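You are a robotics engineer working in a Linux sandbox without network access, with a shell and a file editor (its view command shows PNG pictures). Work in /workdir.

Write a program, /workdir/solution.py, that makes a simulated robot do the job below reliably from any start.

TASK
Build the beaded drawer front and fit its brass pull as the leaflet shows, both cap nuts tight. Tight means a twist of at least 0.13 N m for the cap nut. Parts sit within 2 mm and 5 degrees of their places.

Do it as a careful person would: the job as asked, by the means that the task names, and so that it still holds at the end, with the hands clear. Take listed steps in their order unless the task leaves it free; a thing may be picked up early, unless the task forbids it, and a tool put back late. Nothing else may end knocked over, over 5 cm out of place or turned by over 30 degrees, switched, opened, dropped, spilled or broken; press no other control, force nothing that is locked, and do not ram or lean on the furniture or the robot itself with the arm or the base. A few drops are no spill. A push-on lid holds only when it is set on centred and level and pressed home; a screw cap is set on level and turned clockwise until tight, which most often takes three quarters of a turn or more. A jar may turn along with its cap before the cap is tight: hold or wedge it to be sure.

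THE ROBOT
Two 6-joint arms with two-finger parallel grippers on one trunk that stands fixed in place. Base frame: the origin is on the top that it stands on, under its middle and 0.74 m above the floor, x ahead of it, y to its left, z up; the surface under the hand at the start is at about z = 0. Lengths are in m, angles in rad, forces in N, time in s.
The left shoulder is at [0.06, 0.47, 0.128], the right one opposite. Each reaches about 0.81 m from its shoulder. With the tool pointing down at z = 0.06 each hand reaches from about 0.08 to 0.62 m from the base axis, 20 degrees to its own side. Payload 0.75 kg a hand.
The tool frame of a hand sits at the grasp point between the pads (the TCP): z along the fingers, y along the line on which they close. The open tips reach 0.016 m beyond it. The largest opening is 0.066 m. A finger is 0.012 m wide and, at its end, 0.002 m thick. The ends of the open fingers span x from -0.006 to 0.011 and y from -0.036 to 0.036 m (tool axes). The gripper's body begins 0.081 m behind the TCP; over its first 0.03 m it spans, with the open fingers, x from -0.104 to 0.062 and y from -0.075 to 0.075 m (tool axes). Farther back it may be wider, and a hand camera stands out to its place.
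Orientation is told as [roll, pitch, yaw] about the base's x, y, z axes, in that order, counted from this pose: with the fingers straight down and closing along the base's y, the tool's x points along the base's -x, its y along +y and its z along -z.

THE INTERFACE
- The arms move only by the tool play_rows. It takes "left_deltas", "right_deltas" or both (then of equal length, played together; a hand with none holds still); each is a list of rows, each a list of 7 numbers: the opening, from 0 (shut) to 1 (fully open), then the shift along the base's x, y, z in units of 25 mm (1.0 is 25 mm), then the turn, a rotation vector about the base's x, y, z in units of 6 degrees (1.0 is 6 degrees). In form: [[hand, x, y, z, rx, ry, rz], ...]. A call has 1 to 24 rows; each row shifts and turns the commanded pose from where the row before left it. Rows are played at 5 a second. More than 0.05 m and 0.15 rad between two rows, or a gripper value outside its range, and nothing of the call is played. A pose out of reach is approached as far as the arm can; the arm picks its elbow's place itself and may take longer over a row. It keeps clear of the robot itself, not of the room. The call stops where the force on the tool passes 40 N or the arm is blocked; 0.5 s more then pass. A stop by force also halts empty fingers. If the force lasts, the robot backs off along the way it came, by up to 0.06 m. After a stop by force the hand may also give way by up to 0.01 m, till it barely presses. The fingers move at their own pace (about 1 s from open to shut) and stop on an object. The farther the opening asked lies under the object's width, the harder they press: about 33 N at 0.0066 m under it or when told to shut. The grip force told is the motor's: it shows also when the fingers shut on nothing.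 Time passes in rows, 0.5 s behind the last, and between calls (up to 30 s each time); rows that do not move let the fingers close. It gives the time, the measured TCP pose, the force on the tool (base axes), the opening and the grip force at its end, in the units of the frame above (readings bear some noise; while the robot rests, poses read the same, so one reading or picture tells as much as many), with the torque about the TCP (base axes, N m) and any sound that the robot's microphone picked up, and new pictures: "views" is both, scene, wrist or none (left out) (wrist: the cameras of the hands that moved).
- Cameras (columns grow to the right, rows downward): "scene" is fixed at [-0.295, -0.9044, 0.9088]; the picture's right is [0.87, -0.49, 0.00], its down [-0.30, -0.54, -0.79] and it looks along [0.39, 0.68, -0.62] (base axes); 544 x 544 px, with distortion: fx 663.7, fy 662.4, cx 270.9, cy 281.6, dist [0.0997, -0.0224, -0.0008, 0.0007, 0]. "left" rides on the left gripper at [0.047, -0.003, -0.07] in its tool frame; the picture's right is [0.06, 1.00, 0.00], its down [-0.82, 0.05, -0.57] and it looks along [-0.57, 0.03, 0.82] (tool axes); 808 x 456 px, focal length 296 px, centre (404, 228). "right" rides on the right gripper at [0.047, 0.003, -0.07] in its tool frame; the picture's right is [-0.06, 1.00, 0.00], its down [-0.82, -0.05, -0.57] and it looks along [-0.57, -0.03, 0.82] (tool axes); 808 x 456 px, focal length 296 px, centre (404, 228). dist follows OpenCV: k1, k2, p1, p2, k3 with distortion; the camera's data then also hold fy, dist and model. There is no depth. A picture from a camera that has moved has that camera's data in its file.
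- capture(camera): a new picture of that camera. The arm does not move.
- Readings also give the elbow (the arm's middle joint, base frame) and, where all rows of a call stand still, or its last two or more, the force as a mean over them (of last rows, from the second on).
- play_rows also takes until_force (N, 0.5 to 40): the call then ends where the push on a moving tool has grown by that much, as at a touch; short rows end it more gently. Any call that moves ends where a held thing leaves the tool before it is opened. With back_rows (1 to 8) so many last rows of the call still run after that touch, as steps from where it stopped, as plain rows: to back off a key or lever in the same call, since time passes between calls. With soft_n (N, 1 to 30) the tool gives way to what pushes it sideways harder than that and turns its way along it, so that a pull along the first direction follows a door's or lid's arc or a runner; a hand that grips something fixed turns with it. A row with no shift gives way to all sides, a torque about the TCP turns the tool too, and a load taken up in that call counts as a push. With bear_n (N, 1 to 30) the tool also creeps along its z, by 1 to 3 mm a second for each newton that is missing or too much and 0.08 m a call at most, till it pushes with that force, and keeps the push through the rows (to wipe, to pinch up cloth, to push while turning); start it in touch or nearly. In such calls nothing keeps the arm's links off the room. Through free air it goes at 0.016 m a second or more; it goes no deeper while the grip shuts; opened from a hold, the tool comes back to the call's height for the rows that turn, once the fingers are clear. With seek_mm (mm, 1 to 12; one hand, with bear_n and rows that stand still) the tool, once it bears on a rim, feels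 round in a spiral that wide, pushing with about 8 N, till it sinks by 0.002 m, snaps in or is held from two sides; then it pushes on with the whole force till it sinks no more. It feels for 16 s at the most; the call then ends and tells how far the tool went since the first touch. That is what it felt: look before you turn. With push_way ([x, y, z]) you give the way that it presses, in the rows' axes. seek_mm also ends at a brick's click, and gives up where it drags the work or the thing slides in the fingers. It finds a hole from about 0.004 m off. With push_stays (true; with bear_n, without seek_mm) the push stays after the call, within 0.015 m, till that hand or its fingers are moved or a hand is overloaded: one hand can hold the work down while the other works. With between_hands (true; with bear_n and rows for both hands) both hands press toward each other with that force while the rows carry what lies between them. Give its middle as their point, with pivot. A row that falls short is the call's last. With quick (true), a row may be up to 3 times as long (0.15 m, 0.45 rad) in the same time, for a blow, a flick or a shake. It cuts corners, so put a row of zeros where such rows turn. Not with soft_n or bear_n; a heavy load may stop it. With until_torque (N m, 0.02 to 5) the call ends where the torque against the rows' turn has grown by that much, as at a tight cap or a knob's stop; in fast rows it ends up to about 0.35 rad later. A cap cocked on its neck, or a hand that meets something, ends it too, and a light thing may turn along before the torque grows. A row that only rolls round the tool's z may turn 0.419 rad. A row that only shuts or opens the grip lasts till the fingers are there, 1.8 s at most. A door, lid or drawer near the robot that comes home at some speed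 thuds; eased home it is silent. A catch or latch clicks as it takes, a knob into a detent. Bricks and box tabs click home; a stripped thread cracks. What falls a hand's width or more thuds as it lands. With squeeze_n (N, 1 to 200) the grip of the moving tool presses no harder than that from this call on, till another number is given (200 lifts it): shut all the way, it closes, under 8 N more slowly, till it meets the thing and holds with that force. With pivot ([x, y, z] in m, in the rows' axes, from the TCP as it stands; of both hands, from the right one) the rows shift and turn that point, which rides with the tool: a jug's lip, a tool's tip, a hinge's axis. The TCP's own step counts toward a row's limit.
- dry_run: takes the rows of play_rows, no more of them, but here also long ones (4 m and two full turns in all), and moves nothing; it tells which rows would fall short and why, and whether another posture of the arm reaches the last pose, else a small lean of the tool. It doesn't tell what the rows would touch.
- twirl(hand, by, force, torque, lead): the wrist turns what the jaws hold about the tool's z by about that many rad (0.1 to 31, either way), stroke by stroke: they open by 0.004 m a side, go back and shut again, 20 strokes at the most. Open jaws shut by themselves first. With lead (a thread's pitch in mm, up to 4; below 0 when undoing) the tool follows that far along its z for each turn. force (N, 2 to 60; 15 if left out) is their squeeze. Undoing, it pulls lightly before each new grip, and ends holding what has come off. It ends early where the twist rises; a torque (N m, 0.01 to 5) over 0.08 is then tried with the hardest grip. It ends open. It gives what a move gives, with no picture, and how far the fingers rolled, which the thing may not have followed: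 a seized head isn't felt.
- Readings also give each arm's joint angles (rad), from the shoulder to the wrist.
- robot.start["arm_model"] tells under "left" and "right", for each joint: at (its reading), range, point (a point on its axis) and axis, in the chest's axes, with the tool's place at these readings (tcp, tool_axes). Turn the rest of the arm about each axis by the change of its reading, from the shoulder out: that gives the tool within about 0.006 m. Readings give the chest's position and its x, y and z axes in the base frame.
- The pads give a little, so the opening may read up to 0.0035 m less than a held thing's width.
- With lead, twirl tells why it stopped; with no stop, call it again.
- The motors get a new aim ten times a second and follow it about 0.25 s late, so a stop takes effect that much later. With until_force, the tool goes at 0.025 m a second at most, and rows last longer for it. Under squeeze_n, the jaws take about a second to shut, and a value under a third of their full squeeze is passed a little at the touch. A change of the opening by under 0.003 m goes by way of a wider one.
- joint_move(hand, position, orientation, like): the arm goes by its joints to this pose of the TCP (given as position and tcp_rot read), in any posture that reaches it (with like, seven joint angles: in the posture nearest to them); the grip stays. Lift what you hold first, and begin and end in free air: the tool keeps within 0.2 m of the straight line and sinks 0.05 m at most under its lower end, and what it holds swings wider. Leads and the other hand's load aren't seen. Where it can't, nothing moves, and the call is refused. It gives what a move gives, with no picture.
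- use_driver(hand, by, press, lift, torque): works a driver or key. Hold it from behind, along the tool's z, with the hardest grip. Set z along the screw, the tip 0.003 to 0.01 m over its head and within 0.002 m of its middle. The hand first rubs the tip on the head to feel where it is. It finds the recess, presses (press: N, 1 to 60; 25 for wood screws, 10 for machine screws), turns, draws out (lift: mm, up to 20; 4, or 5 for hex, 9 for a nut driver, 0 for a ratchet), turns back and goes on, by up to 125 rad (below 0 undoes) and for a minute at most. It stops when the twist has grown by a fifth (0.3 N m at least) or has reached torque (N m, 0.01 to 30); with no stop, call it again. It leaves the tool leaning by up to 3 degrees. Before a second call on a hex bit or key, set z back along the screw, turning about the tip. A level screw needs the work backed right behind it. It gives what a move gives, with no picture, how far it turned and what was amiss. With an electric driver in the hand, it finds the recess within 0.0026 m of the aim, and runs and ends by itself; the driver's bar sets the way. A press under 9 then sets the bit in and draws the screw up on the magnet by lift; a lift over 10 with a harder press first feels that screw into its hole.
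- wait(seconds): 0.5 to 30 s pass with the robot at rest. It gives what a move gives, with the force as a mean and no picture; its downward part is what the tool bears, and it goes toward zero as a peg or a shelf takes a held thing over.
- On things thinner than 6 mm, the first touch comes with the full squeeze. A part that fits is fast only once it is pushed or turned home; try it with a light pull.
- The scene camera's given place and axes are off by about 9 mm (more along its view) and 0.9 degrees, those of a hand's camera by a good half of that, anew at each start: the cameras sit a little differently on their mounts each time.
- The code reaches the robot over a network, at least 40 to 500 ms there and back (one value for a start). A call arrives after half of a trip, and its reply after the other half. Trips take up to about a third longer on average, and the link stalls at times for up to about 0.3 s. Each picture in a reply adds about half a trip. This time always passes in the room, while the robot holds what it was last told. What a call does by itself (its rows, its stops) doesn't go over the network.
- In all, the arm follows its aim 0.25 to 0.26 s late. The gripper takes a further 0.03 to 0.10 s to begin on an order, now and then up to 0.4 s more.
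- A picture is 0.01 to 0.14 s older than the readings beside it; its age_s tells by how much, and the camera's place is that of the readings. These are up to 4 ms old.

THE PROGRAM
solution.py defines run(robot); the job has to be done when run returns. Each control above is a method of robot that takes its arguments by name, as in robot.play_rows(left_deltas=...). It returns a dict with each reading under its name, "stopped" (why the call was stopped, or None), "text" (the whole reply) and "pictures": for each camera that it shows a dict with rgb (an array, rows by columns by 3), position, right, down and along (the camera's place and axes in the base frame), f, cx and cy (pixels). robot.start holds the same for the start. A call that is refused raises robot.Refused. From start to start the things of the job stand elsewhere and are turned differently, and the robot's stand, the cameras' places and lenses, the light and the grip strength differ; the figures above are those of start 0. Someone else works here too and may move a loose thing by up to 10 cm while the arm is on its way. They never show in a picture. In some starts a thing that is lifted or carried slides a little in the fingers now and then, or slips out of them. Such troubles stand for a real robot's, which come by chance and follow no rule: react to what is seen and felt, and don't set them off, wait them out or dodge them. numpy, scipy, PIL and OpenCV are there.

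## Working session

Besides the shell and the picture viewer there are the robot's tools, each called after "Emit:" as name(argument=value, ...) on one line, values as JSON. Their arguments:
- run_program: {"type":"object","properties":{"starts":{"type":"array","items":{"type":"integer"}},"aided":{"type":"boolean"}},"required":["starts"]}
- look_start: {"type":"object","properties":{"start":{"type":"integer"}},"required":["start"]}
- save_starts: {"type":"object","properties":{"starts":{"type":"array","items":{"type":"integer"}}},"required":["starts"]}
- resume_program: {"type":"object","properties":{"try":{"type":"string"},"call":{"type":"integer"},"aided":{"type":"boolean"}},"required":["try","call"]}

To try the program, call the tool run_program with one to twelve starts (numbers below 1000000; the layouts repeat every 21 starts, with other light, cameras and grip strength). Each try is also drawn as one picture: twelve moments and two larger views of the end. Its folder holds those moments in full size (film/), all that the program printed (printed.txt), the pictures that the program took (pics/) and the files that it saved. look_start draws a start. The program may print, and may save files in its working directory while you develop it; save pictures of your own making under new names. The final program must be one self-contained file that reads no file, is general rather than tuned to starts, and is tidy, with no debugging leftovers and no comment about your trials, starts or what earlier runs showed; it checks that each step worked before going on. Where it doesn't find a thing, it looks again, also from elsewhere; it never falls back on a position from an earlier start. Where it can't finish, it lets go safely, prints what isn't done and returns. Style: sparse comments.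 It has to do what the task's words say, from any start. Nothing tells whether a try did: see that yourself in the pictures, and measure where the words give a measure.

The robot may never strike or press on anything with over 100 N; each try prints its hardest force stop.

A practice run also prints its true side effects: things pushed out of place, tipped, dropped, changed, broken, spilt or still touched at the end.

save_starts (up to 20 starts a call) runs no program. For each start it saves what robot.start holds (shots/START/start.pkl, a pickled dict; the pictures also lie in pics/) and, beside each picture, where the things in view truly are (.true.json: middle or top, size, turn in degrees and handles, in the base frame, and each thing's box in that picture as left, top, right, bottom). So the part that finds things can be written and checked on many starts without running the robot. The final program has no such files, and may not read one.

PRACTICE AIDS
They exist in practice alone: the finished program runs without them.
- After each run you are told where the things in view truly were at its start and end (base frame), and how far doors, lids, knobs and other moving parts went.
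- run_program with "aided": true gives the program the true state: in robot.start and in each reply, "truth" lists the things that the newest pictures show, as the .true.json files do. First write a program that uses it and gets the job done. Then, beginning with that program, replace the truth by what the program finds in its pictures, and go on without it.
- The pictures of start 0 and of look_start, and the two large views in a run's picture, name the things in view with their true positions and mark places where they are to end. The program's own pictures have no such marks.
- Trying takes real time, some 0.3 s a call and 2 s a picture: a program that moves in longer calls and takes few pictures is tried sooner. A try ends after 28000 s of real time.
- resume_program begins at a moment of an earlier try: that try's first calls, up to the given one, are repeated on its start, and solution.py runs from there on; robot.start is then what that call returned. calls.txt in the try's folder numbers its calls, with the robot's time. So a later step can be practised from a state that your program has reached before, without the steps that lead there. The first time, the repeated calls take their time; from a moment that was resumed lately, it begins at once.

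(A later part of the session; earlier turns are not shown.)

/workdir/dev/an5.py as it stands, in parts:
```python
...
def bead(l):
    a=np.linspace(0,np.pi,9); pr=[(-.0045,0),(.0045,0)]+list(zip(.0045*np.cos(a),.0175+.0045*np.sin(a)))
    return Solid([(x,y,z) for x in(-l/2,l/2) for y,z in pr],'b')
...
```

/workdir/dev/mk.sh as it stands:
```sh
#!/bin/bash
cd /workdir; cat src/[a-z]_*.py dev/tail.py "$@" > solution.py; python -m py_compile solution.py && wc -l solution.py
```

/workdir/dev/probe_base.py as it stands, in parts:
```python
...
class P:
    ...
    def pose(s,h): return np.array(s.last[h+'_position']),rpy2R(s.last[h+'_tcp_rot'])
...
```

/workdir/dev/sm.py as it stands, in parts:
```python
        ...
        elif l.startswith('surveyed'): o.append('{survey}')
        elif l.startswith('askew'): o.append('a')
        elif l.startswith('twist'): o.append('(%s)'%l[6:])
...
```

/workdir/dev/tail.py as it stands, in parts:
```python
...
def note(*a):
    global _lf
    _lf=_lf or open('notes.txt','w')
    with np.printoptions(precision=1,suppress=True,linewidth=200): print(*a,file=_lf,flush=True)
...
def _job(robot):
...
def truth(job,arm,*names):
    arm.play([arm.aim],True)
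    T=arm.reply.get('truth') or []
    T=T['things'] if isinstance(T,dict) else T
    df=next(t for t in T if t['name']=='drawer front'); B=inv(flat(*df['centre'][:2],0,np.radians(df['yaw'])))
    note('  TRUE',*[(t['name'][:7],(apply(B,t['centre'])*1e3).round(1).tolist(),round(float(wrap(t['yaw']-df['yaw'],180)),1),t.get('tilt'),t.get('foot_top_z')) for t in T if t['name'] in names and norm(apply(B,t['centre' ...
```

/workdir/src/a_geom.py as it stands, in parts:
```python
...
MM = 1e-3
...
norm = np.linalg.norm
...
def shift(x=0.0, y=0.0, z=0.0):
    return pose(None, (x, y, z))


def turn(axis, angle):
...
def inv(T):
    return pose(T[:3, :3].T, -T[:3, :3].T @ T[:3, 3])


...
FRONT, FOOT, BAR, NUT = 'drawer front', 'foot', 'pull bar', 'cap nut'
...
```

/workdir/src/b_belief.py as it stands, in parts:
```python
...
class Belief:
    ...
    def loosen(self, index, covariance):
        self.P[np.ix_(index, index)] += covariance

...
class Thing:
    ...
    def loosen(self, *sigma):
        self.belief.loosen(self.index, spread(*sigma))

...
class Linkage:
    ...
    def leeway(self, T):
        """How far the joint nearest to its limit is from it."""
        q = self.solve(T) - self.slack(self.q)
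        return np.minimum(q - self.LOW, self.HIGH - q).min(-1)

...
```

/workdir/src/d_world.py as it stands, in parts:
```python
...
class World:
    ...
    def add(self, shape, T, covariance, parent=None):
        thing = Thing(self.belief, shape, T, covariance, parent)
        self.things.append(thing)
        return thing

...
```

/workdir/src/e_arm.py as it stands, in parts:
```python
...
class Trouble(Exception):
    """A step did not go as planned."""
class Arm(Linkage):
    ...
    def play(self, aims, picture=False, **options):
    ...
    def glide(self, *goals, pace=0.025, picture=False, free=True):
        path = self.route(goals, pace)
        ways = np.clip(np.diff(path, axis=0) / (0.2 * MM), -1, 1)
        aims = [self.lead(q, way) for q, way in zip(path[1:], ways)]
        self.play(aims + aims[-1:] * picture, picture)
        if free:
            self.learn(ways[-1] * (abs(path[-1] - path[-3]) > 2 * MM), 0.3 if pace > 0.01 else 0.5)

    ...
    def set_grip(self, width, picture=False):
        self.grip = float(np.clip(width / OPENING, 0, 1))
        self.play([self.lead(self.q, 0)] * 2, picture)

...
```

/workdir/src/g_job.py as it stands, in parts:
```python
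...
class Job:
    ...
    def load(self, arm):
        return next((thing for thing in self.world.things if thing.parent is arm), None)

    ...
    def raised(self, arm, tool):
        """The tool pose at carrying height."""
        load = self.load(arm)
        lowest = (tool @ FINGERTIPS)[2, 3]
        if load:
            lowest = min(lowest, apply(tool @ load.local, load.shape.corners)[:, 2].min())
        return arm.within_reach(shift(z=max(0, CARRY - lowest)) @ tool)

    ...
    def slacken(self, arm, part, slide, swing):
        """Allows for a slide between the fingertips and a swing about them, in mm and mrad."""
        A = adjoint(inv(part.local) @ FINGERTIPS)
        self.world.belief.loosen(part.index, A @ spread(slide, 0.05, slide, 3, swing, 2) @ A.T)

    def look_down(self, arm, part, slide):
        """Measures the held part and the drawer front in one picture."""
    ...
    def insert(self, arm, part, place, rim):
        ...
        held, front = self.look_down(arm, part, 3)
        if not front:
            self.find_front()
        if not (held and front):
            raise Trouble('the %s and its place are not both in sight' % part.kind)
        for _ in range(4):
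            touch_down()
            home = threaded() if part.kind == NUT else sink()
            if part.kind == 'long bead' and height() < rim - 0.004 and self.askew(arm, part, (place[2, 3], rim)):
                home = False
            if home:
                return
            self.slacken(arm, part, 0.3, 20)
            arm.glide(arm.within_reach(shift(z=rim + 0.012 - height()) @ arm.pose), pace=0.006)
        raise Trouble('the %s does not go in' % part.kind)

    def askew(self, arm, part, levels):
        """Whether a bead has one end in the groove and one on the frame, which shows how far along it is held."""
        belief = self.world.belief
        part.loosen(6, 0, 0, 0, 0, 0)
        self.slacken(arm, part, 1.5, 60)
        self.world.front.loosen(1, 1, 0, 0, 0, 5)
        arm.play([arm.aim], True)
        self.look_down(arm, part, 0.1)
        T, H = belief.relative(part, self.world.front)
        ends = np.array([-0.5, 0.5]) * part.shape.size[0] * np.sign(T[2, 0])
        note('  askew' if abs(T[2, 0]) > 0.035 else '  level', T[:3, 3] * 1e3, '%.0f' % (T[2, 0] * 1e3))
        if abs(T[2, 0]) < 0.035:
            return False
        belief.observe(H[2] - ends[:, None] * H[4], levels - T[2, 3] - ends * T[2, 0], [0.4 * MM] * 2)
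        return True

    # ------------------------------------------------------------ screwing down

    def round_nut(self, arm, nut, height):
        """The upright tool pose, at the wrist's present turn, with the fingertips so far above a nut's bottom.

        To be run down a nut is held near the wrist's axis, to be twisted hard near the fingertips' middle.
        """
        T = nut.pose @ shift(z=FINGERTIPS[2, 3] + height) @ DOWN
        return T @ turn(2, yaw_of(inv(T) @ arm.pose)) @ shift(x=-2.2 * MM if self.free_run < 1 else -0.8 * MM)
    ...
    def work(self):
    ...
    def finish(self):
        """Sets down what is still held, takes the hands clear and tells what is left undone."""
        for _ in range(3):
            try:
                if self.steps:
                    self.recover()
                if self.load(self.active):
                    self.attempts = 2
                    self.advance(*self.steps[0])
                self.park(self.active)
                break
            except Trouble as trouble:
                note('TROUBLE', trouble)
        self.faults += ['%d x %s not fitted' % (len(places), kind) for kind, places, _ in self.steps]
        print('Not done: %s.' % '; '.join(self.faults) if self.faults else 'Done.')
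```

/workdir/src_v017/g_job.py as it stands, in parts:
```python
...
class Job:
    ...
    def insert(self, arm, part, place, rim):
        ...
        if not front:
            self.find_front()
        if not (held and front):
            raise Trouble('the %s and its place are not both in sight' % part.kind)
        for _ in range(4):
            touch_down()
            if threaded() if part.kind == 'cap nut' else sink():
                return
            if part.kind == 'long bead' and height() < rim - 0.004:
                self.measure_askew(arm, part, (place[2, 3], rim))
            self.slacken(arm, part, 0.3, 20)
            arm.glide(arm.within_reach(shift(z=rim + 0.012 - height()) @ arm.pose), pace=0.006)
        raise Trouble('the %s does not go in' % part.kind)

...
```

```bash
cd /workdir && python - <<'EOF'
p='src/g_job.py'; s=open(p).read()
a=s.index("    def askew("); b=s.index("    # ------------------------------------------------------------ screwing down")
s=s[:a]+'''    def bed_in(self, arm, bead):
        """A long bead may have one end on the frame: it is drawn toward its lower end till both are in the groove."""
        front = self.world.front
        for _ in range(4):
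            bead.loosen(3, 0, 0, 0, 0, 0)
            self.slacken(arm, bead, 1.5, 60)
            front.loosen(2, 2, 0, 0, 0, 8)
            arm.play([arm.aim], True)
            self.look_down(arm, bead, 0.1)
            slope, _, _, height = (inv(front.pose) @ bead.pose)[2]
            note('  askew' if abs(slope) > 0.035 else '  level', (inv(front.pose) @ bead.pose)[:3, 3] * 1e3, '%.0f' % (slope * 1e3), front.pose[:2, 3] * 1e3)
            if abs(slope) < 0.035:
                return height < 0.0175
            drawn = shift(*-0.004 * np.sign(slope) * bead.pose[:3, 0]) @ arm.pose
            arm.glide(shift(z=-0.003) @ drawn, shift(z=-0.01) @ drawn, pace=0.003, free=False)
        return False

'''+s[b:]
s=s.replace("""            if part.kind == 'long bead' and height() < rim - 0.004 and self.askew(arm, part, (place[2, 3], rim)):
                home = False
""","""            if part.kind == 'long bead' and height() < rim - 0.004:
                home = self.bed_in(arm, part)
""")
open(p,'w').write(s)
EOF
cat dev/r2.py dev/r3.py dev/r4.py dev/r5.py; ls runs/023_start121/ck runs/023_start111/ck runs/023_start108/ck
```

```text
def run(robot):
    job=_job(robot); W=job.world
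    kind,places,rim=job.steps[0]
    part,j,(c,arm,sym,g)=job.choose(kind,places); part.relabel(sym); job.pick(arm,part,g)
    goal,final=Planner(W,job.arms,part,W.front.pose@places[j]).put(arm); place=inv(W.front.pose)@goal
    tool=lambda h,x=0,t=0: W.front.pose@shift(z=h-.012)@place@shift(x=x)@turn(1,t)@inv(part.local)
    def st(): note(offset(inv(W.front.pose@place)@part.pose)*1e3,arm.reply['right_ft_force']); truth(job,arm,'long bead')
    job.travel(arm,job.raised(arm,tool(.05))); job.look_down(arm,part,.5); st()
    arm.glide(tool(.034,-.004,.04),pace=.008,picture=True); job.look_down(arm,part,.3); arm.settle(tool(.034,-.004,.04),2); st()
    for h,x,t in[(.018,-.004,.04),(.015,-.002,.03),(.014,.002,.02),(.014,.005,.02),(.008,.003,0),(0,.002,0),(-.01,.002,0)]:
        arm.glide(tool(h,x,t),pace=.002,free=False); st()
    job.release(arm,part,W.front,.0025); st()
def _screw(self,arm,part):
    def st(tag):
        r=arm.reply; note(arm.robot.n,tag,'q6 %.3f aim %.3f'%(arm.q[5],arm.aim[5]),'tq',r[arm.side+'_ft_torque'][2],'F',r[arm.side+'_ft_force'][2],'w %.1f'%(arm.width*1e3),(inv(self.world.front.pose)@arm.pose)[:3,3]*1e3,r.get('sound'))
    def tr():
        arm.play([arm.aim],True); T=arm.reply['truth']; T=T['things'] if isinstance(T,dict) else T
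        note('   TRUE',[(t['name'][:3],t['centre'],t['yaw'],t['tilt'],t['foot_top_z']) for t in T if t['name'] in('cap nut','drawer front') and abs(t['centre'][1])<.15])
    st('on'); tr()
    for k in range(14):
        s=arm.roll(2.7,.4,until_torque=.08); st('turn')
        if s: break
        tr()
        arm.grip=.03/OPENING; arm.play([arm.aim]); st('open')
        arm.roll(-2.7); 
        p=arm.pose[:3,3]
        arm.grip=0; arm.play([arm.aim]); st('shut')
    tr()
    for k in range(8):
        arm.roll(arm.aim[5]+.03,.01); st('slow')
    tr()
    raise SystemExit
Job.screw=_screw
def run(robot):
    job=_job(robot)
    try: job.work()
    except SystemExit: pass
    except Exception as e:
        note(_tb.format_exc()); print('FAIL',repr(e)[:100])
# practice harness: lets parts fall on purpose to exercise the recovery
PLAN={9:[('long bead',(0,28),(0,-28)),('short bead',(0,-28)),(FOOT,(1,48)),(NUT,(1,48))],
      7:[('short bead',(0,28),(0,28)),('long bead',(0,-28)),(NUT,(1,-42),(1,50)),(FOOT,(1,-42))]}
def tru(job,kind,arm):
    T=arm.reply.get('truth') or []; T=T['things'] if isinstance(T,dict) else T
    for t in T:
        if t['name']=={'foot':'pull foot'}.get(kind,kind): note('  TRUE',np.array(t['centre'])*1e3,t['yaw'],'tilt',t['tilt'])
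class Next(Exception): pass
def run(robot):
    S=int(_os.getcwd().split('start')[-1].split('_')[0]); plan=PLAN.get(S) or PLAN[(9,7)[S%2]]
    job=_job(robot); steps={s[0]:s for s in job.steps}; todo=[]
    def fall(arm,axis,deg):
        part=job.load(arm); arm.glide(job.raised(arm,arm.pose))
        T=shift(z=-.02)@arm.pose@turn(axis,np.radians(deg))
        note('DROP',part.kind,axis,deg,'leeway %.2f'%arm.leeway(T))
        arm.glide(T); arm.grip=1
        try: arm.play([arm.aim]*3)
        except Trouble: pass
        arm.set_grip(0); raise Trouble('dropped')
    pick0,look0=Job.pick,Job.look_for
    def pick(self,arm,part,grasp):
        pick0(self,arm,part,grasp)
        if todo and self.first: self.first=False; fall(arm,*todo.pop(0))
    def look_for(self,kind,*a,**k):
        r=look0(self,kind,*a,**k); tru(self,kind,self.active); return r
    def insert(self,arm,part,place,rim):
        self.travel(arm,self.raised(arm,self.world.front.pose@shift(z=.03)@place@inv(part.local)))
        self.look_down(arm,part,3); note('RIGHTED?'); tru(self,part.kind,arm)
        if todo: fall(arm,*todo.pop(0))
        goal,_=Planner(self.world,self.arms,part,place).put(arm,True); self.lay_down(arm,part,goal); tru(self,part.kind,arm)
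        raise Next
    Job.pick,Job.insert,Job.look_for=pick,insert,look_for
    for kind,*drops in plan:
        todo[:]=drops; job.first=True; job.steps=[steps[kind]]
        try: job.work()
        except Next: pass
        except Exception: note(_tb.format_exc()); break
        if job.load(job.active): break
# practice harness: collects labelled views of fallen parts
import random
def run(robot):
    S=int(_os.getcwd().split('start')[-1].split('_')[0]); rnd=random.Random(S)
    job=_job(robot); W=job.world; steps={s[0]:s for s in job.steps}
    def things(arm):
        T=arm.reply.get('truth') or []; return T['things'] if isinstance(T,dict) else T
    for kind in (FOOT,NUT,'short bead',FOOT,NUT,'long bead','short bead',BAR):
        try:
            if not W.loose(kind): continue
            part,j,(c,arm,sym,g)=job.choose(kind,steps[kind][1]); part.relabel(sym); job.pick(arm,part,g)
            arm.glide(job.raised(arm,arm.pose))
            if rnd.random()<.5:
                job.travel(arm,job.raised(arm,shift(*(W.front.pose[:3,3]-part.pose[:3,3])*[rnd.uniform(.5,1),rnd.uniform(.4,1),0])@arm.pose),False)
            axis=0 if 'bead' in kind else 1; deg=rnd.choice([-1,1])*(rnd.uniform(0,12) if axis==0 or kind==BAR else rnd.uniform(15,45))
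            T=arm.pose@turn(axis,np.radians(deg))
            if arm.leeway(T)<.05: T=arm.pose@turn(axis,-np.radians(deg))
            arm.glide(T); arm.grip=1; at=part.pose; W.remove(part)
            try: arm.play([arm.aim]*4)
            except Trouble: pass
            arm.jump(arm.pose); checkpoint(job); n0=arm.robot.n; seen=[]
            for v in job.look_around(at[:3,3],arm): W.follow(v,W.front); seen+=things(arm)
            name={'foot':'pull foot'}.get(kind,kind)
            c=[t for t in seen if t['name']==name]
            t=min(c,key=lambda t:norm(np.array(t['centre'][:2])-at[:2,3])+.2*any(norm(o.pose[:2,3]-t['centre'][:2])<.012 and t['tilt']<5 for o in W.loose(kind))); n1=arm.robot.n
            for v in job.look_around(np.array(t['centre'])+[rnd.gauss(0,.004),rnd.gauss(0,.004),0],None,True): W.follow(v,W.front)
            note('SAMPLE',repr(dict(kind=kind,n0=n0,n1=n1,n2=arm.robot.n,at=at.round(4).tolist(),centre=t['centre'],yaw=t['yaw'],tilt=t['tilt'])))
        except Exception as e:
            note('EXC',repr(e))
            try: job.recover()
            except Trouble: pass
runs/023_start108/ck:
117_303.70.pk
137_339.20.pk
186_460.30.pk
221_518.50.pk
255_585.10.pk
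27_92.10.pk
281_640.30.pk
295_669.60.pk
319_716.80.pk
341_765.60.pk
359_800.00.pk
378_843.50.pk
399_885.80.pk
48_164.10.pk
559_1120.80.pk
575_1160.20.pk
71_206.40.pk
94_248.10.pk

runs/023_start111/ck:
132_393.30.pk
155_448.70.pk
190_524.20.pk
223_594.60.pk
246_649.50.pk
279_713.00.pk
27_98.70.pk
303_768.90.pk
326_822.80.pk
351_871.30.pk
373_912.50.pk
39_151.30.pk
458_1079.70.pk
74_250.20.pk
98_314.10.pk

runs/023_start121/ck:
118_326.70.pk
170_436.00.pk
193_488.70.pk
216_542.20.pk
234_579.90.pk
259_634.60.pk
27_97.90.pk
285_699.80.pk
308_758.40.pk
333_817.20.pk
426_990.00.pk
447_1036.10.pk
47_171.60.pk
68_216.60.pk
87_258.90.pk
```

```bash
cd /workdir && cat > dev/r8.py <<'EOF'
# practice harness: long beads set down off their place on purpose
def run(robot):
    job=_job(robot); job.steps=job.steps[:1]; offs=[5,-7,0,0,0,0]
    ins,bed=Job.insert,Job.bed_in
    def insert(self,arm,part,place,rim): ins(self,arm,part,place@shift(x=offs.pop(0)*MM),rim); truth(self,arm,'long bead')
    def bed_in(self,arm,bead): truth(self,arm,'long bead'); return bed(self,arm,bead)
    Job.insert,Job.bed_in=insert,bed_in
    try: job.work(); truth(job,job.active,'long bead','short frame piece','long frame piece')
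    except Exception as e: note(_tb.format_exc())
EOF
dev/mk.sh dev/r8.py; ls runs/023_start121/*.txt; grep -n "^118\|^ *118" runs/023_start121/calls.txt | head -3
```

```text
2065 solution.py
runs/023_start121/calls.txt
runs/023_start121/notes.txt
runs/023_start121/printed.txt
118:118 326.7 s play_rows
```

Emit:
resume_program(try="023_start121", call=118, aided=true)

```text
start 121: the program ran to its end; ended at 613 s after 149 calls; force stops 0; side effects: none; picture: runs/025_start121/film.png
truly, at the start (base frame, m): drawer front middle [0.334, 0.04, 0.031], turned -91.0 degrees; short frame piece middle [0.255, 0.345, 0.013], turned -90.0 degrees; long frame piece middle [0.395, 0.345, 0.013], turned -90.0 degrees; long bead middle [0.455, -0.261, 0.017], turned -92.0 degrees; short bead middle [0.377, -0.199, 0.017], turned -92.0 degrees; pull foot middle [0.184, 0.027, 0.01], turned 121.0 degrees; short frame piece middle [0.144, 0.235, 0.007], turned 64.0 degrees; long frame piece middle [0.465, 0.345, 0.013], turned -90.0 degrees; long bead middle [0.415, -0.26, 0.017], turned -92.0 degrees; short bead middle [0.373, -0.319, 0.017], turned -92.0 degrees; pull foot middle [0.207, -0.032, 0.01], turned -157.0 degrees; pull bar middle [0.317, -0.257, 0.017], turned -92.0 degrees; cap nut middle [0.242, -0.296, 0.013], turned 94.0 degrees; cap nut middle [0.247, -0.343, 0.013], turned -92.0 degrees; bead board middle [0.347, -0.258, 0.007], turned -92.0 degrees; blue pyjama top middle [0.324, -0.5, 0.029]
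truly, at the end (base frame, m): drawer front middle [0.335, 0.04, 0.031], turned -91.0 degrees; short frame piece middle [0.332, -0.091, 0.019], turned 179.0 degrees; long frame piece middle [0.405, 0.038, 0.019], turned 89.0 degrees; long bead middle [0.29, 0.042, 0.023], turned 89.0 degrees; short bead middle [0.377, -0.199, 0.017], turned -92.0 degrees; pull foot middle [0.184, 0.027, 0.01], turned 121.0 degrees; short frame piece middle [0.338, 0.17, 0.019], turned 179.0 degrees; long frame piece middle [0.264, 0.041, 0.019], turned -91.0 degrees; long bead middle [0.38, 0.038, 0.023], turned 89.0 degrees; short bead middle [0.374, -0.319, 0.017], turned -92.0 degrees; pull foot middle [0.207, -0.032, 0.01], turned -157.0 degrees; pull bar middle [0.317, -0.257, 0.017], turned -92.0 degrees; cap nut middle [0.242, -0.296, 0.013], turned 94.0 degrees; cap nut middle [0.247, -0.343, 0.013], turned -92.0 degrees; fingertip towel middle [0.28, 0.61, 0.023]; frame board middle [0.36, 0.345, 0.005], turned -90.0 degrees
```

```bash
cd /workdir && cat runs/025_start121/notes.txt | grep -v -- '-----' | sed 's/  */ /g; s/\[ /[/g; s/ sd .*//' | cut -c1-260
```

```text
resume /workdir/runs/023_start121/ck/118_326.70.pk 326.7
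118 pick long bead right cost 0.3 [452.8 -260.6 5.1] tilt 10 x 0 
 grasp [1. 0. -0.3 -1. 1.9 0.1]
130 put True [285.2 39.9 12. ] w 7.9
 look 0.99 1.00 [0.2 -0.1 1. -4.7 -7.9 -6.2]
 hover [0.3 -1.2 0.7 -1.2 -2.6 -2.4]
 first [1.3 0. -1.5 7.6 -2.3 -3.4]
 push [0.6 -0.3 6. 5.4 5.6 -2.9] 2
 push [2.2 -0.3 4.5 -0.9 -7.7 -1.2] 2
 TRUE ('long be', [-10.2, -44.2, 30.0], 0.0, 4, [0.012, 0.048])
 askew [8.4 44. 19.9] 64 [329.5 38.8]
 askew [5.4 44.4 19.3] 72 [329.7 38.6]
 askew [3. 44.6 18.9] 80 [329.7 38.4]
 askew [0.6 44.5 18.6] 84 [329.8 38.4]
 hover [-0.4 -0.3 -0.9 -1.3 3.3 1.3]
 first [0.5 -0.1 0.9 -1. -2.7 1.7]
 push [0.6 -0.5 10.6 -2.9 -3.7 3.5] 2
 push [-1.7 -0.4 7.7 1.8 3.5 4.4] 1
 push [-0.4 -1. 4.3 -3.7 -5.9 0.2] 1
 push [-0.2 -1. 4.1 -4.5 -10. 0.3] 1
 TRUE ('long be', [-8.2, -44.2, 30.0], 0.0, 4, [0.012, 0.049])
 askew [7.2 44. 19.5] 70 [329.8 38.5]
 askew [3.4 44.2 18.8] 77 [329.8 38.2]
 askew [2.2 44.7 18.9] 70 [329.7 38.2]
 askew [-4. 44.9 14.6] 42 [330.1 38.2]
 hover [-0.8 -0.3 -0.8 1.3 2.7 0.1]
 first [1.3 -0.6 0.1 1.6 -6.4 -1.4]
 push [0.5 -0.2 7.2 1.5 -1.4 0.7] 2
 push [1.2 -0.3 3.6 -2.9 -9.7 1.4] 2
 push [1.9 -0.7 3.6 -2.8 -13.7 0.6] 2
 TRUE ('long be', [-11.2, -44.2, 30.0], 0.0, 4, [0.012, 0.049])
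 askew [9.7 44.3 19.5] 73 [330.2 38.1]
 askew [8.2 44.1 19. ] 81 [330.1 37.9]
 askew [6.8 44.8 19.2] 75 [330.1 37.9]
 askew [5. 44.5 18.7] 82 [330.1 37.8]
 hover [2.2 -0.3 1.7 -1.7 -10.3 -1.8]
 first [1.4 -0.7 0.3 -1.8 -3.3 -0.8]
 push [1.3 -1.1 8.7 -2.2 3.6 -3. ] 2
 push [2.5 -0.8 7.1 -5.2 5.5 -0.8] 1
 push [2.4 -0.8 4.9 -16.1 10. 2.7] 0
 push [0.6 -0. 2.9 -7.3 -10.7 -0.9] 0
 push [1.2 -0.3 2.9 -6.4 -10.7 -0.7] 0
 TRUE ('long be', [-9.2, -45.2, 30.0], 0.0, 4, [0.012, 0.049])
 askew [8.6 44.8 19.1] 69 [330.2 38. ]
 askew [7.9 44.9 19. ] 71 [330.1 37.7]
 askew [7.1 44.8 18.7] 69 [330.1 37.8]
 askew [5.9 44.8 18.9] 69 [330.2 37.9]
210 TROUBLE the long bead does not go in
218 put True [285.2 38.8 12. ] w 7.9
 look 0.99 1.00 [0.9 0.1 1.1 20.8 -85.9 -3.9]
 hover [3.3 -0.4 5.6 -3.1 -8.6 -2.7]
 first [0.2 0. -1.9 2. 16.6 1.7]
 push [2.7 -0.6 2.2 -3.5 -6.4 8.6] 3
 push [3. -0.8 2.2 -3.5 -10.7 1.8] 3
 push [2.3 -0.8 2.3 -4.7 -2.5 8.2] 2
 TRUE ('long be', [4.8, -44.9, 30.0], 0.0, 4, [0.012, 0.048])
 askew [-6.9 44.1 18.8] -56 [330.2 37.9]
 level [-2.8 44.1 15.5] -17 [330.2 37.7]
 TRUE ('long be', [-1.2, -45.0, 27.0], 0.0, 2, [0.012, 0.042])
 placed True [-4.2 -1.2 4.4 -37.1 3.1 5.4] 1.8 4.9
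 placed True [-0.8 -1.2 0.9 -36.9 -0.3 5.8] 1.9 1.1
238 pick long bead right cost 0.6 [412.1 -259.4 5.8] tilt -10 x 0 
 grasp [0.3 -0. 0.8 -1. 2.8 -0.1]
246 put True [375.3 38. 12.1] w 7.5
 look 0.99 0.94 [-0.8 0.1 0.7 3.8 -0.6 0.4]
 hover [-0.5 -0.4 2.1 1.3 0.9 1.2]
 first [-0.4 -0.1 -1. 1.4 -2.1 2.7]
 push [-0.2 1. 1.9 3.3 -4. 3. ] 2
 push [0.1 1.1 -0.6 2.8 4.9 6. ] 2
 TRUE ('long be', [-1.2, -45.0, 23.0], 0.0, 0, [0.012, 0.034]) ('long be', [1.2, 45.0, 27.0], 0.0, 0, [0.015, 0.039])
 level [-0.5 -45.7 16.2] -12 [330.7 38.5]
 TRUE ('long be', [-1.2, -45.0, 23.0], 0.0, 0, [0.012, 0.034]) ('long be', [1.2, 45.0, 27.0], 0.0, 0, [0.015, 0.039])
 placed True [-0.3 1. 3.7 26.3 25.2 0.8] 1.1 6.5
 placed True [0.5 0.9 0.9 32.8 8.4 3.8] 1.3 1.9
 TRUE ('short f', [131.0, -0.7, 19.0], -90.0, 0, [0.012, 0.026]) ('long fr', [0.8, 70.0, 19.0], 0.0, 0, [0.012, 0.026]) ('long be', [-1.2, -45.0, 23.0], 0.0, 0, [0.012, 0.034]) ('short f', [-130.0, 0.7, 19.0], -90.0, 0, [0.012, 0.026]) ('long fr', [0.2, -71.0,
```

```bash
cd /workdir && python - <<'EOF'
p='src/g_job.py'; s=open(p).read()
s=s.replace("""            slope, _, _, height = (inv(front.pose) @ bead.pose)[2]
""","""            T = inv(front.pose) @ bead.pose
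            slope, (beyond, _, height) = T[2, 0], T[:3, 3]
""")
s=s.replace("""            drawn = shift(*-0.004 * np.sign(slope) * bead.pose[:3, 0]) @ arm.pose
            arm.glide(shift(z=-0.003) @ drawn, shift(z=-0.01) @ drawn, pace=0.003, free=False)
""","""            way = front.pose[:3, 0] * -np.sign(slope * T[0, 0])
            drawn = shift(*np.clip(abs(beyond) + 0.003, 0.006, 0.012) * way) @ arm.pose
            arm.glide(shift(z=0.002) @ drawn, shift(z=-0.011) @ drawn, pace=0.003, free=False)
""")
s=s.replace("""        for _ in range(4):
            bead.loosen(3""","""        for _ in range(3):
            bead.loosen(3""")
open(p,'w').write(s)
EOF
sed -i 's/offs=\[5,-7,0,0,0,0\]/offs=[3,-6,0,0,0,0]/' dev/r8.py; dev/mk.sh dev/r8.py
```

```text
2067 solution.py
```

Emit:
resume_program(try="023_start121", call=118, aided=true)

```text
start 121: the program ran to its end; ended at 1191 s after 422 calls; force stops 0; side effects: none; picture: runs/026_start121/film.png
truly, at the start (base frame, m): drawer front middle [0.334, 0.04, 0.031], turned -91.0 degrees; short frame piece middle [0.255, 0.345, 0.013], turned -90.0 degrees; long frame piece middle [0.395, 0.345, 0.013], turned -90.0 degrees; long bead middle [0.455, -0.261, 0.017], turned -92.0 degrees; short bead middle [0.377, -0.199, 0.017], turned -92.0 degrees; pull foot middle [0.184, 0.027, 0.01], turned 121.0 degrees; short frame piece middle [0.144, 0.235, 0.007], turned 64.0 degrees; long frame piece middle [0.465, 0.345, 0.013], turned -90.0 degrees; long bead middle [0.415, -0.26, 0.017], turned -92.0 degrees; short bead middle [0.373, -0.319, 0.017], turned -92.0 degrees; pull foot middle [0.207, -0.032, 0.01], turned -157.0 degrees; pull bar middle [0.317, -0.257, 0.017],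 turned -92.0 degrees; cap nut middle [0.242, -0.296, 0.013], turned 94.0 degrees; cap nut middle [0.247, -0.343, 0.013], turned -92.0 degrees; bead board middle [0.347, -0.258, 0.007], turned -92.0 degrees; blue pyjama top middle [0.324, -0.5, 0.029]
truly, at the end (base frame, m): drawer front middle [0.319, 0.008, 0.031], turned -88.0 degrees; short frame piece middle [0.324, -0.122, 0.019], turned -178.0 degrees; long frame piece middle [0.389, 0.011, 0.019], turned 92.0 degrees; long bead middle [0.365, 0.011, 0.023], turned -88.0 degrees; short bead middle [0.374, -0.209, 0.017], turned -89.0 degrees; pull foot middle [0.184, 0.027, 0.01], turned 121.0 degrees; short frame piece middle [0.315, 0.138, 0.019], turned -178.0 degrees; long frame piece middle [0.249, 0.006, 0.019], turned -88.0 degrees; long bead middle [0.274, 0.007, 0.023], turned 92.0 degrees; short bead middle [0.375, -0.328, 0.017], turned -89.0 degrees; pull foot middle [0.207, -0.032, 0.01], turned -157.0 degrees; pull bar middle [0.317, -0.269, 0.017], turned -89.0 degrees; cap nut middle [0.243, -0.311, 0.013], turned 97.0 degrees; cap nut middle [0.25, -0.358, 0.013], turned -89.0 degrees; blue pyjama top middle [0.324, -0.5, 0.029]; bead board middle [0.346, -0.269, 0.007], turned -89.0 degrees
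```

```bash
cd /workdir && cat runs/026_start121/notes.txt | grep -v -- '-----\|push\|hover\|first\|look\|grasp' | sed 's/  */ /g; s/\[ /[/g; s/ sd .*//' | cut -c1-160
```

```text
resume /workdir/runs/025_start121/ck/118_326.70.pk 326.7
118 pick long bead right cost 0.3 [452.8 -260.6 5.1] tilt 10 x 0 
126 put True [285.2 39.9 12. ] w 7.8
 TRUE ('long be', [-5.2, -44.1, 30.0], 0.0, 4, [0.012, 0.048])
 askew [4.5 44.2 19.2] 65 [330. 38.8]
 askew [-2.1 45. 17.3] 54 [330.4 38.7]
 askew [-2.2 45.2 17.4] 54 [329.6 37.3]
 TRUE ('long be', [-6.2, -44.1, 30.0], 0.0, 4, [0.012, 0.048])
 askew [7.3 44. 19.1] 65 [329.3 35.8]
 askew [-1.7 45.1 17.4] 55 [329.3 35.4]
 askew [-1.9 45.1 17.5] 56 [327.7 32.2]
 TRUE ('long be', [-11.0, -45.0, 30.0], -1.0, 4, [0.012, 0.049])
 askew [10.6 44.9 19.4] 67 [327.2 28.7]
 askew [-1.3 44.7 17.6] 59 [327.2 28.4]
 askew [-2.3 45.1 18. ] 55 [327.1 28.1]
189 TROUBLE the long bead does not go in
197 put True [282. 28.1 12. ] w 7.8
 TRUE ('long be', [3.0, -45.0, 30.0], 0.0, 4, [0.012, 0.048])
 askew [-6.7 44.1 19.7] -56 [326.3 27.4]
 askew [-3.5 44. 18.1] -36 [327.1 30.4]
 askew [-3.8 44. 18.4] -37 [328. 32.6]
 TRUE ('long be', [4.8, -44.9, 30.0], 0.0, 4, [0.012, 0.048])
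 askew [-6.4 44.9 20.2] -71 [328.6 35.6]
 askew [-0.7 45. 19.1] -55 [329.3 37.5]
 askew [-0.8 45. 19.1] -52 [330.3 40.6]
 TRUE ('long be', [7.6, -44.8, 30.0], 1.0, 4, [0.012, 0.048])
 askew [-9. 44.7 19.3] -64 [330.9 43.5]
 askew [-1.9 44.6 18.5] -41 [331.7 45.9]
 level [-3.3 44.5 18.6] -31 [333.4 50.2]
 TRUE ('long be', [1.6, -45.0, 30.0], 0.0, 0, [0.018, 0.042])
 level [-4.6 45.2 19.4] -3 [333.5 50.2]
257 TROUBLE the long bead does not go in
265 put False [263.6 51.7 26.1] w 7.8
 down [-0.3 1. 0.2]
 examine long bead 0 0.96 [262.5 55.8 26.7] lean 1
289 pick long bead left cost 0.1 [262.5 55.8 26.7] tilt 0 x 0 
 round False 27.9
297 put True [378. 49.7 12. ] w 7.7
 TRUE ('long be', [-0.6, 45.0, 24.0], 0.0, 1, [0.012, 0.036])
 level [-1.3 -45.6 13.6] 8 [332.8 50.9]
 TRUE ('long be', [0.4, 45.0, 24.0], 0.0, 1, [0.012, 0.036])
 placed True [-1.4 -0.6 1.3 14. -7.6 -0.8] 1.0 2.1
313 pick long bead right cost 0.3 [412.4 -259.6 5.8] tilt 10 x 0 
326 put True [287.8 52.1 12. ] w 7.9
 TRUE ('long be', [-0.6, 45.0, 23.0], 0.0, 0, [0.012, 0.034]) ('long be', [-4.5, -44.2, 30.0], 0.0, 4, [0.012, 0.048])
 askew [0.3 44.1 20. ] 74 [332.8 51. ]
 askew [-5.8 44.8 16.6] 41 [332.9 50.7]
 askew [-6.2 45.3 17.2] 39 [331.5 46.4]
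 TRUE ('long be', [-1.8, 46.0, 23.0], 0.0, 0, [0.012, 0.034]) ('long be', [-13.2, -44.2, 30.0], 0.0, 4, [0.012, 0.049])
 askew [6.8 44.3 20.1] 59 [330.5 46.1]
 askew [2.1 44.8 19.6] 67 [330.4 40.3]
 askew [-4.7 44.9 16.2] 48 [330. 39.6]
 TRUE ('long be', [-1.0, 46.0, 23.0], 0.0, 0, [0.012, 0.034]) ('long be', [-10.0, -45.0, 30.0], -1.0, 4, [0.012, 0.049])
 askew [7.2 44.8 19.8] 71 [329. 35.9]
 askew [-3.2 44.7 16.6] 49 [329. 35.8]
 askew [-5.8 45.4 16.5] 51 [328.6 34.1]
 TRUE ('long be', [-1.0, 46.0, 23.0], 0.0, 0, [0.012, 0.034]) ('long be', [-11.0, -45.0, 30.0], 0.0, 4, [0.012, 0.049])
 askew [9.9 45. 20.4] 62 [327.6 29.5]
 askew [-3.3 44.8 17.1] 43 [327.1 29.2]
 askew [-4.9 45.4 17.1] 47 [326.2 26. ]
401 TROUBLE the long bead does not go in
409 put True [281.2 25.8 12. ] w 7.6
 TRUE ('long be', [-1.2, 45.0, 23.0], 0.0, 0, [0.012, 0.034]) ('long be', [-9.8, -45.8, 30.0], 0.0, 4, [0.012, 0.049])
 askew [6.7 44.9 20.3] 69 [324.8 22.1]
 askew [-1.5 44.5 19.5] 74 [324.8 22. ]
 askew [-6.9 44.8 17.5] 59 [324.3 21.6]
 TRUE ('long be', [-2.2, 46.0, 23.0], 0.0, 0, [0.012, 0.034]) ('long be', [-10.8, -44.8, 30.0], 0.0, 4, [0.012, 0.049])
 askew [5.4 44.8 19.9] 77 [323.1 18.3]
 askew [-4.2 44.7 17.5] 55 [323.1 18.1]
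 askew [-7.1 45.2 17.6] 60 [322.1 17.1]
 TRUE ('long be', [-0.4, 46.0, 23.0], 0.0, 0, [0.012, 0.034]) ('long be', [-17.6, -44.4, 30.0], -1.0, 4, [0.012, 0.049])
 askew [13.2 44.9 20.5] 75 [319.6 12.2]
 askew [3.1 44.6 19.5] 76 [319.6 12. ]
 askew [-0.8 44.7 19.6] 72 [319.3 11.9]
 TRUE ('long be', [-1.4, 46.1, 23.0], 0.0, 0, [0.012, 0.034]) ('long be', [-5.6, -44.8, 30.0], 0.0, 4, [0.012, 0.048])
 askew [3.1 44.2 19.9] 63 [318.8 11.7]
 askew [-5.4 44.6 18.3] 61 [318.8 11.9]
 askew [-5.6 45. 18.7] 59 [317.6 9.3]
480 TROUBLE the long bead does not go in
488 put False [246.9 26.8 26.1] w 7.6
 down [1.5 0.9 0.8]
 examine long bead 0 0.97 [247.4 31.2 25.9] lean 1
511 pick long bead left cost 0.1 [247.4 31.2 25.9] tilt 0 x 0 
 round False 28.3
521 put True [270.5 5.7 12. ] w 7.9
 TRUE ('long be', [-1.4, 46.1, 23.0], 0.0, 0, [0.012, 0.034]) ('long be', [-0.6, -45.0, 25.0], 0.0, 1, [0.012, 0.038])
 level [0.1 45.1 15.3] -27 [315.4 7.7]
 TRUE ('long be', [-1.4, 46.1, 23.0], 0.0, 0, [0.012, 0.034]) ('long be', [-0.6, -45.0, 25.0], 0.0, 1, [0.013, 0.038])
 placed True [-0.4 0.2 5.2 4.1 45.9 -1.2] 0.3 10.2
 placed True [-0.4 0.2 2.1 4.1 15.4 3.9] 0.7 3.8
 placed True [-1.3 0.2 1.9 4.8 3.1 -2.7] 0.5 2.3
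 TRUE ('short f', [130.1, 0.5, 19.0], -90.0, 0, [0.012, 0.026]) ('long fr', [-0.6, 70.1, 19.0], 0.0, 0, [0.012, 0.026]) ('long be', [-1.4, 46.1, 23.0], 0.0, 0, 
```

```bash
cd /workdir && cat > tmp/lb.py <<'EOF'
import pickle,sys,numpy as np
f=open(sys.argv[1]+'/log.pk','rb'); a,b=int(sys.argv[2]),int(sys.argv[3])
while True:
    try: r=pickle.load(f)
    except EOFError: break
    o=r['out']; T=o.get('truth')
    if not T or not o.get('pictures') or not a<=r['n']<=b: continue
    T=T['things'] if isinstance(T,dict) else T
    df=next((t for t in T if t['name']=='drawer front'),None)
    side=list(o['pictures'])[0]; tcp=np.array(o[side+'_position'])
    bs=[t for t in T if t['name']=='long bead']
    if not bs: continue
    t=min(bs,key=lambda t:np.linalg.norm(np.array(t['centre'])-tcp))
    s=''
    if df:
        y=np.radians(df['yaw']); d=np.array(t['centre'])-df['centre']; s='inDF %.1f %.1f'%((d[0]*np.cos(y)+d[1]*np.sin(y))*1e3,(-d[0]*np.sin(y)+d[1]*np.cos(y))*1e3)
    print(r['n'],s,'z',t['centre'][2]*1e3,t['foot_top_z'],'bead-tcp',((np.array(t['centre'])-tcp)*1e3).round(1),'rot',o[side+'_tcp_rot'])
EOF
python tmp/lb.py runs/026_start121 118 140; python tmp/lb.py runs/026_start121 313 340; grep -A12 '^313 pick' runs/026_start121/notes.txt | sed 's/  */ /g; s/\[ /[/g' | cut -c1-130
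```

```text
118 inDF 297.5 86.2 z 17.0 [0.006, 0.028] bead-tcp [  10.5 -295.5  -89.7] rot [-0.056, 0.202, 1.524]
122 inDF 297.8 126.2 z 17.0 [0.006, 0.028] bead-tcp [  1.1  -3.2 -86.2] rot [-0.032, -0.143, -1.589]
123 inDF 297.8 126.2 z 17.0 [0.006, 0.028] bead-tcp [  3.2  -0.1 -37.1] rot [-0.026, -0.143, -1.592]
129 inDF -6.3 -42.1 z 104.0 [0.093, 0.116] bead-tcp [  2.    0.6 -15.8] rot [0.028, -0.208, 1.569]
130 inDF -5.2 -45.1 z 47.0 [0.036, 0.058] bead-tcp [  0.3   1.  -15.7] rot [0.028, -0.208, 1.564]
131 inDF -6.2 -44.1 z 40.0 [0.028, 0.052] bead-tcp [  0.5   0.6 -15.2] rot [0.026, -0.211, 1.56]
313 inDF -0.6 45.0 z 23.0 [0.012, 0.034] bead-tcp [  2.7   2.6 -82.7] rot [-0.057, 0.005, 1.515]
318 inDF 309.1 88.8 z 17.0 [0.006, 0.028] bead-tcp [  3.2  -2.7 -89.1] rot [-0.032, -0.136, -1.585]
319 inDF 309.1 88.8 z 17.0 [0.006, 0.028] bead-tcp [  3.7  -1.3 -37.9] rot [-0.028, -0.138, -1.588]
329 inDF -2.5 -44.1 z 103.0 [0.092, 0.114] bead-tcp [  1.4   2.8 -17.6] rot [0.026, -0.199, 1.557]
330 inDF -2.5 -43.1 z 49.0 [0.037, 0.061] bead-tcp [  1.4   3.4 -17.5] rot [0.017, -0.208, 1.55]
331 inDF -1.5 -44.1 z 41.0 [0.029, 0.052] bead-tcp [  1.1   3.9 -17.4] rot [0.019, -0.204, 1.546]
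339 inDF -4.5 -44.2 z 30.0 [0.012, 0.048] bead-tcp [  1.    4.1 -17.3] rot [0.007, -0.211, 1.555]
340 inDF -4.5 -44.2 z 30.0 [0.012, 0.048] bead-tcp [  1.    3.9 -17.3] rot [0.007, -0.213, 1.555]
313 pick long bead right cost 0.3 [412.4 -259.6 5.8] tilt 10 x 0 
 grasp [-0.1 0. 2.3 1.1 -1.1 -0.2]
326 put True [287.8 52.1 12. ] w 7.9
 look 1.00 1.00 [0.5 -0.2 0.8 7.4 -14.2 -1.4]
 hover [-0.1 0.2 -0.7 1.1 2.9 1.2] sd [3.5 0.3 1.3 10. 11. 2.2]
 first [1.3 -0.8 -1.5 -0.7 -1.2 0.3]
 push [0.2 -0.5 3.6 -2.7 4.7 2.1] 2
 push [1.3 -0.6 2.5 -7.1 -8.4 5.1] 2
 TRUE ('long be', [-0.6, 45.0, 23.0], 0.0, 0, [0.012, 0.034]) ('long be', [-4.5, -44.2, 30.0], 0.0, 4, [0.012, 0.048])
 askew [0.3 44.1 20. ] 74 [332.8 51. ]
 askew [-5.8 44.8 16.6] 41 [332.9 50.7]
 askew [-6.2 45.3 17.2] 39 [331.5 46.4]
 hover [-0.5 -0.7 -0. -2.8 -0.2 2.5] sd [5.4 0.3 1.5 9.2 14.1 2.8]
```

```bash
cd /workdir && python - <<'EOF'
p='src/g_job.py'; s=open(p).read()
a=s.index("    def bed_in("); b=s.index("    # ------------------------------------------------------------ screwing down")
s=s[:a]+'''    def bed_in(self, arm, bead, rim):
        """A long bead may have one end on the frame: it is drawn toward its lower end till both are in the groove."""
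        front = self.world.front
        for _ in range(3):
            bead.loosen(3, 0, 0, 0, 0, 0)
            self.slacken(arm, bead, 1.5, 60)
            arm.play([arm.aim], True)
            self.look_down(arm, bead, 0.1)
            T = inv(front.pose) @ bead.pose
            top = T[2, 3] + abs(T[2, 0]) * bead.shape.size[0] / 2
            note('  askew' if top > rim - 1.5 * MM else '  level', T[:3, 3] * 1e3, '%.0f top %.1f' % (T[2, 0] * 1e3, top * 1e3), front.pose[:2, 3] * 1e3)
            if top < rim - 1.5 * MM:
                return
            way = front.pose[:3, 0] * -np.sign(T[2, 0] * T[0, 0])
            drawn = shift(*np.clip(abs(T[0, 3]) + 0.003, 0.006, 0.012) * way) @ arm.pose
            arm.glide(shift(z=0.002) @ drawn, shift(z=-0.011) @ drawn, pace=0.003, free=False)
            front.loosen(3, 1, 0, 0, 0, 8)

'''+s[b:]
s=s.replace("""                home = self.bed_in(arm, part)
""","""                return self.bed_in(arm, part, rim)
""")
open(p,'w').write(s)
EOF
sed -i 's/def bed_in(self,arm,bead): truth(self,arm,.long bead.); return bed(self,arm,bead)/def bed_in(self,arm,bead,rim): truth(self,arm,"long bead"); return bed(self,arm,bead,rim)/' dev/r8.py; dev/mk.sh dev/r8.py
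```

```text
2066 solution.py
```

Emit:
resume_program(try="023_start121", call=118, aided=true)

```text
start 121: the program ran to its end; ended at 468 s after 64 calls; force stops 0; side effects: none; picture: runs/027_start121/film.png
truly, at the start (base frame, m): drawer front middle [0.334, 0.04, 0.031], turned -91.0 degrees; short frame piece middle [0.255, 0.345, 0.013], turned -90.0 degrees; long frame piece middle [0.395, 0.345, 0.013], turned -90.0 degrees; long bead middle [0.455, -0.261, 0.017], turned -92.0 degrees; short bead middle [0.377, -0.199, 0.017], turned -92.0 degrees; pull foot middle [0.184, 0.027, 0.01], turned 121.0 degrees; short frame piece middle [0.144, 0.235, 0.007], turned 64.0 degrees; long frame piece middle [0.465, 0.345, 0.013], turned -90.0 degrees; long bead middle [0.415, -0.26, 0.017], turned -92.0 degrees; short bead middle [0.373, -0.319, 0.017], turned -92.0 degrees; pull foot middle [0.207, -0.032, 0.01], turned -157.0 degrees; pull bar middle [0.317, -0.257, 0.017], turned -92.0 degrees; cap nut middle [0.242, -0.296, 0.013], turned 94.0 degrees; cap nut middle [0.247, -0.343, 0.013], turned -92.0 degrees; bead board middle [0.347, -0.258, 0.007], turned -92.0 degrees; blue pyjama top middle [0.324, -0.5, 0.029]
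truly, at the end (base frame, m): drawer front middle [0.334, 0.039, 0.031], turned -91.0 degrees; short frame piece middle [0.331, -0.092, 0.019], turned 179.0 degrees; long frame piece middle [0.404, 0.037, 0.019], turned 89.0 degrees; long bead middle [0.289, 0.04, 0.023], turned 89.0 degrees; short bead middle [0.377, -0.199, 0.017], turned -92.0 degrees; pull foot middle [0.184, 0.027, 0.01], turned 121.0 degrees; short frame piece middle [0.337, 0.169, 0.019], turned 179.0 degrees; long frame piece middle [0.264, 0.04, 0.019], turned -91.0 degrees; long bead middle [0.379, 0.037, 0.023], turned 88.0 degrees; short bead middle [0.373, -0.319, 0.017], turned -92.0 degrees; pull foot middle [0.207, -0.032, 0.01], turned -157.0 degrees; pull bar middle [0.317, -0.257, 0.017], turned -92.0 degrees; cap nut middle [0.242, -0.296, 0.013], turned 94.0 degrees; cap nut middle [0.247, -0.343, 0.013], turned -92.0 degrees; drawer front leaflet middle [0.636, 0.048, 0.133], turned -96.0 degrees; fingertip towel middle [0.28, 0.61, 0.023]
```

```bash
cd /workdir && cat runs/027_start121/notes.txt | grep -v -- '-----\|push\|hover\|first\|look\|grasp' | sed 's/  */ /g; s/\[ /[/g; s/ sd .*//' | cut -c1-160
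```

```text
resume /workdir/runs/026_start121/ck/118_326.70.pk 326.7
118 pick long bead right cost 0.3 [452.8 -260.6 5.1] tilt 10 x 0 
130 put True [285.2 39.9 12. ] w 7.7
 TRUE ('long be', [-9.2, -44.2, 30.0], 0.0, 4, [0.012, 0.048])
 askew [5.1 44.6 19.9] 74 top 28.0 [330.2 39. ]
 level [-3.8 44.8 13.8] 25 top 16.5 [330. 39.1]
 TRUE ('long be', [-1.2, -44.0, 24.0], 0.0, 1, [0.012, 0.037])
 placed True [-4.3 -0.5 2.4 -24.3 -16.1 2.9] 0.8 4.2
 placed True [-0.8 -0.5 0.7 -25.9 -3. 6.3] 1.2 1.1
152 pick long bead right cost 0.7 [412.3 -259.3 5.8] tilt -10 x 0 
157 put True [375.1 38.5 12. ] w 7.9
 TRUE ('long be', [-1.2, -44.0, 23.0], 0.0, 0, [0.012, 0.034]) ('long be', [-6.8, 45.9, 30.0], 0.0, 4, [0.012, 0.048])
 askew [9.6 -46. 19.9] -60 top 26.5 [329.8 38.8]
 level [-1.5 -45. 16.1] -43 top 20.8 [329.6 38.1]
 TRUE ('long be', [-0.2, -45.0, 23.0], 0.0, 0, [0.012, 0.034]) ('long be', [2.2, 44.0, 26.0], 0.0, 2, [0.012, 0.041])
 placed True [1. 1.7 5.4 60.5 58.7 0.2] 1.9 12.1
 placed True [2.2 1.5 1.5 68.9 30.6 5.9] 2.3 5.1
 placed True [1.6 1.6 0.4 63.5 7.6 -1.3] 1.8 1.5
 TRUE ('short f', [131.0, -0.7, 19.0], -90.0, 0, [0.012, 0.026]) ('long fr', [0.8, 70.0, 19.0], 0.0, 0, [0.012, 0.026]) ('long be', [-0.2, -45.0, 23.0], 0.0, 0,
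```

```bash
cd /workdir && grep -n "def bed_in" -A3 src/g_job.py | head; grep -n "RESTING" src/g_job.py; rm -rf src_v027; cp -r src src_v027; sed -i 's/Job.pick,Job.look_for/Job.pick,Job.search/; s/Job.pick,Job.insert,Job.look_for=/Job.pick,Job.insert,Job.search=/' dev/r4.py; grep -n "look_for" dev/r4.py; ls runs | grep -E "start(9|7)$"; ls runs/*_start9/ck runs/*_start7/ck 2>/dev/null | head -30
```

```text
397:    def bed_in(self, arm, bead, rim):
398-        """A long bead may have one end on the frame: it is drawn toward its lower end till both are in the groove."""
399-        front = self.world.front
400-        for _ in range(3):
21:TIGHT, RESTING = 0.13, 0.5
473:            twist = (arm.twist - np.median(self.frictions)) / RESTING
492:        note('  twist', _ + 1, '%.2f' % (np.mean(twists[-3:]) * RESTING), 'F %.0f' % arm.reply[arm.side + '_grasp_force'])
24:    def look_for(self,kind,*a,**k):
32:    Job.pick,Job.insert,Job.search=pick,insert,look_for
017_start7
017_start9
018_start7
018_start9
runs/017_start7/ck:
124_361.70.pk
159_456.80.pk
184_514.70.pk
207_572.80.pk
225_613.30.pk
247_665.40.pk
254_679.10.pk
27_101.30.pk
283_749.70.pk
340_946.10.pk
364_1011.90.pk
379_1055.20.pk
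447_1218.20.pk
469_1272.90.pk
49_178.10.pk
71_229.70.pk
93_279.00.pk

runs/017_start9/ck:
113_307.40.pk
151_382.60.pk
176_430.00.pk
196_474.70.pk
219_535.50.pk
236_566.60.pk
266_640.40.pk
27_92.80.pk
287_679.40.pk
311_734.90.pk
```

```bash
cd /workdir && cat > dev/r9.py <<'EOF'
# practice harness: lets parts fall on purpose, then the job goes on as it would
import random
def tru(job,kind,arm):
    T=arm.reply.get('truth') or []; T=T['things'] if isinstance(T,dict) else T
    note('  TRUE',*['%s yaw %d tilt %d;'%((np.array(t['centre'])*1e3).round().tolist(),t['yaw'],t['tilt']) for t in T if t['name']=={'foot':'pull foot'}.get(kind,kind)])
def run(robot):
    job=_job(robot); rnd=random.Random(_os.getcwd()); done=set()
    def fall(arm,axis,deg):
        part=job.load(arm); arm.glide(job.raised(arm,arm.pose))
        T=shift(z=-.02)@arm.pose@turn(axis,np.radians(deg))
        if arm.leeway(T)<.05: T=shift(z=-.02)@arm.pose@turn(axis,-np.radians(deg))
        note('DROP',part.kind,axis,deg)
        arm.glide(T); arm.grip=1
        try: arm.play([arm.aim]*3)
        except Trouble: pass
        arm.set_grip(0); raise Trouble('dropped')
    pick0,search0=Job.pick,Job.search
    def pick(self,arm,part,grasp):
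        pick0(self,arm,part,grasp); key=part.kind,len(self.steps[0][1])
        if key not in done and 'frame' not in part.kind:
            done.add(key); s=rnd.choice([-1,1])
            fall(arm,*((0,s*rnd.randint(22,32)) if 'bead' in part.kind or part.kind==BAR else (1,s*rnd.randint(40,50))))
    def search(self,kind): search0(self,kind); tru(self,kind,self.active)
    Job.pick,Job.search=pick,search
    try: job.work(); job.finish()
    except Exception as e: note(_tb.format_exc())
EOF
sed -i "s/        elif l.startswith('askew')/        elif l.startswith('DROP'): o.append('{DROP}')\n        elif l.startswith('askew')/" dev/sm.py; dev/mk.sh dev/r9.py
```

```text
2083 solution.py
```

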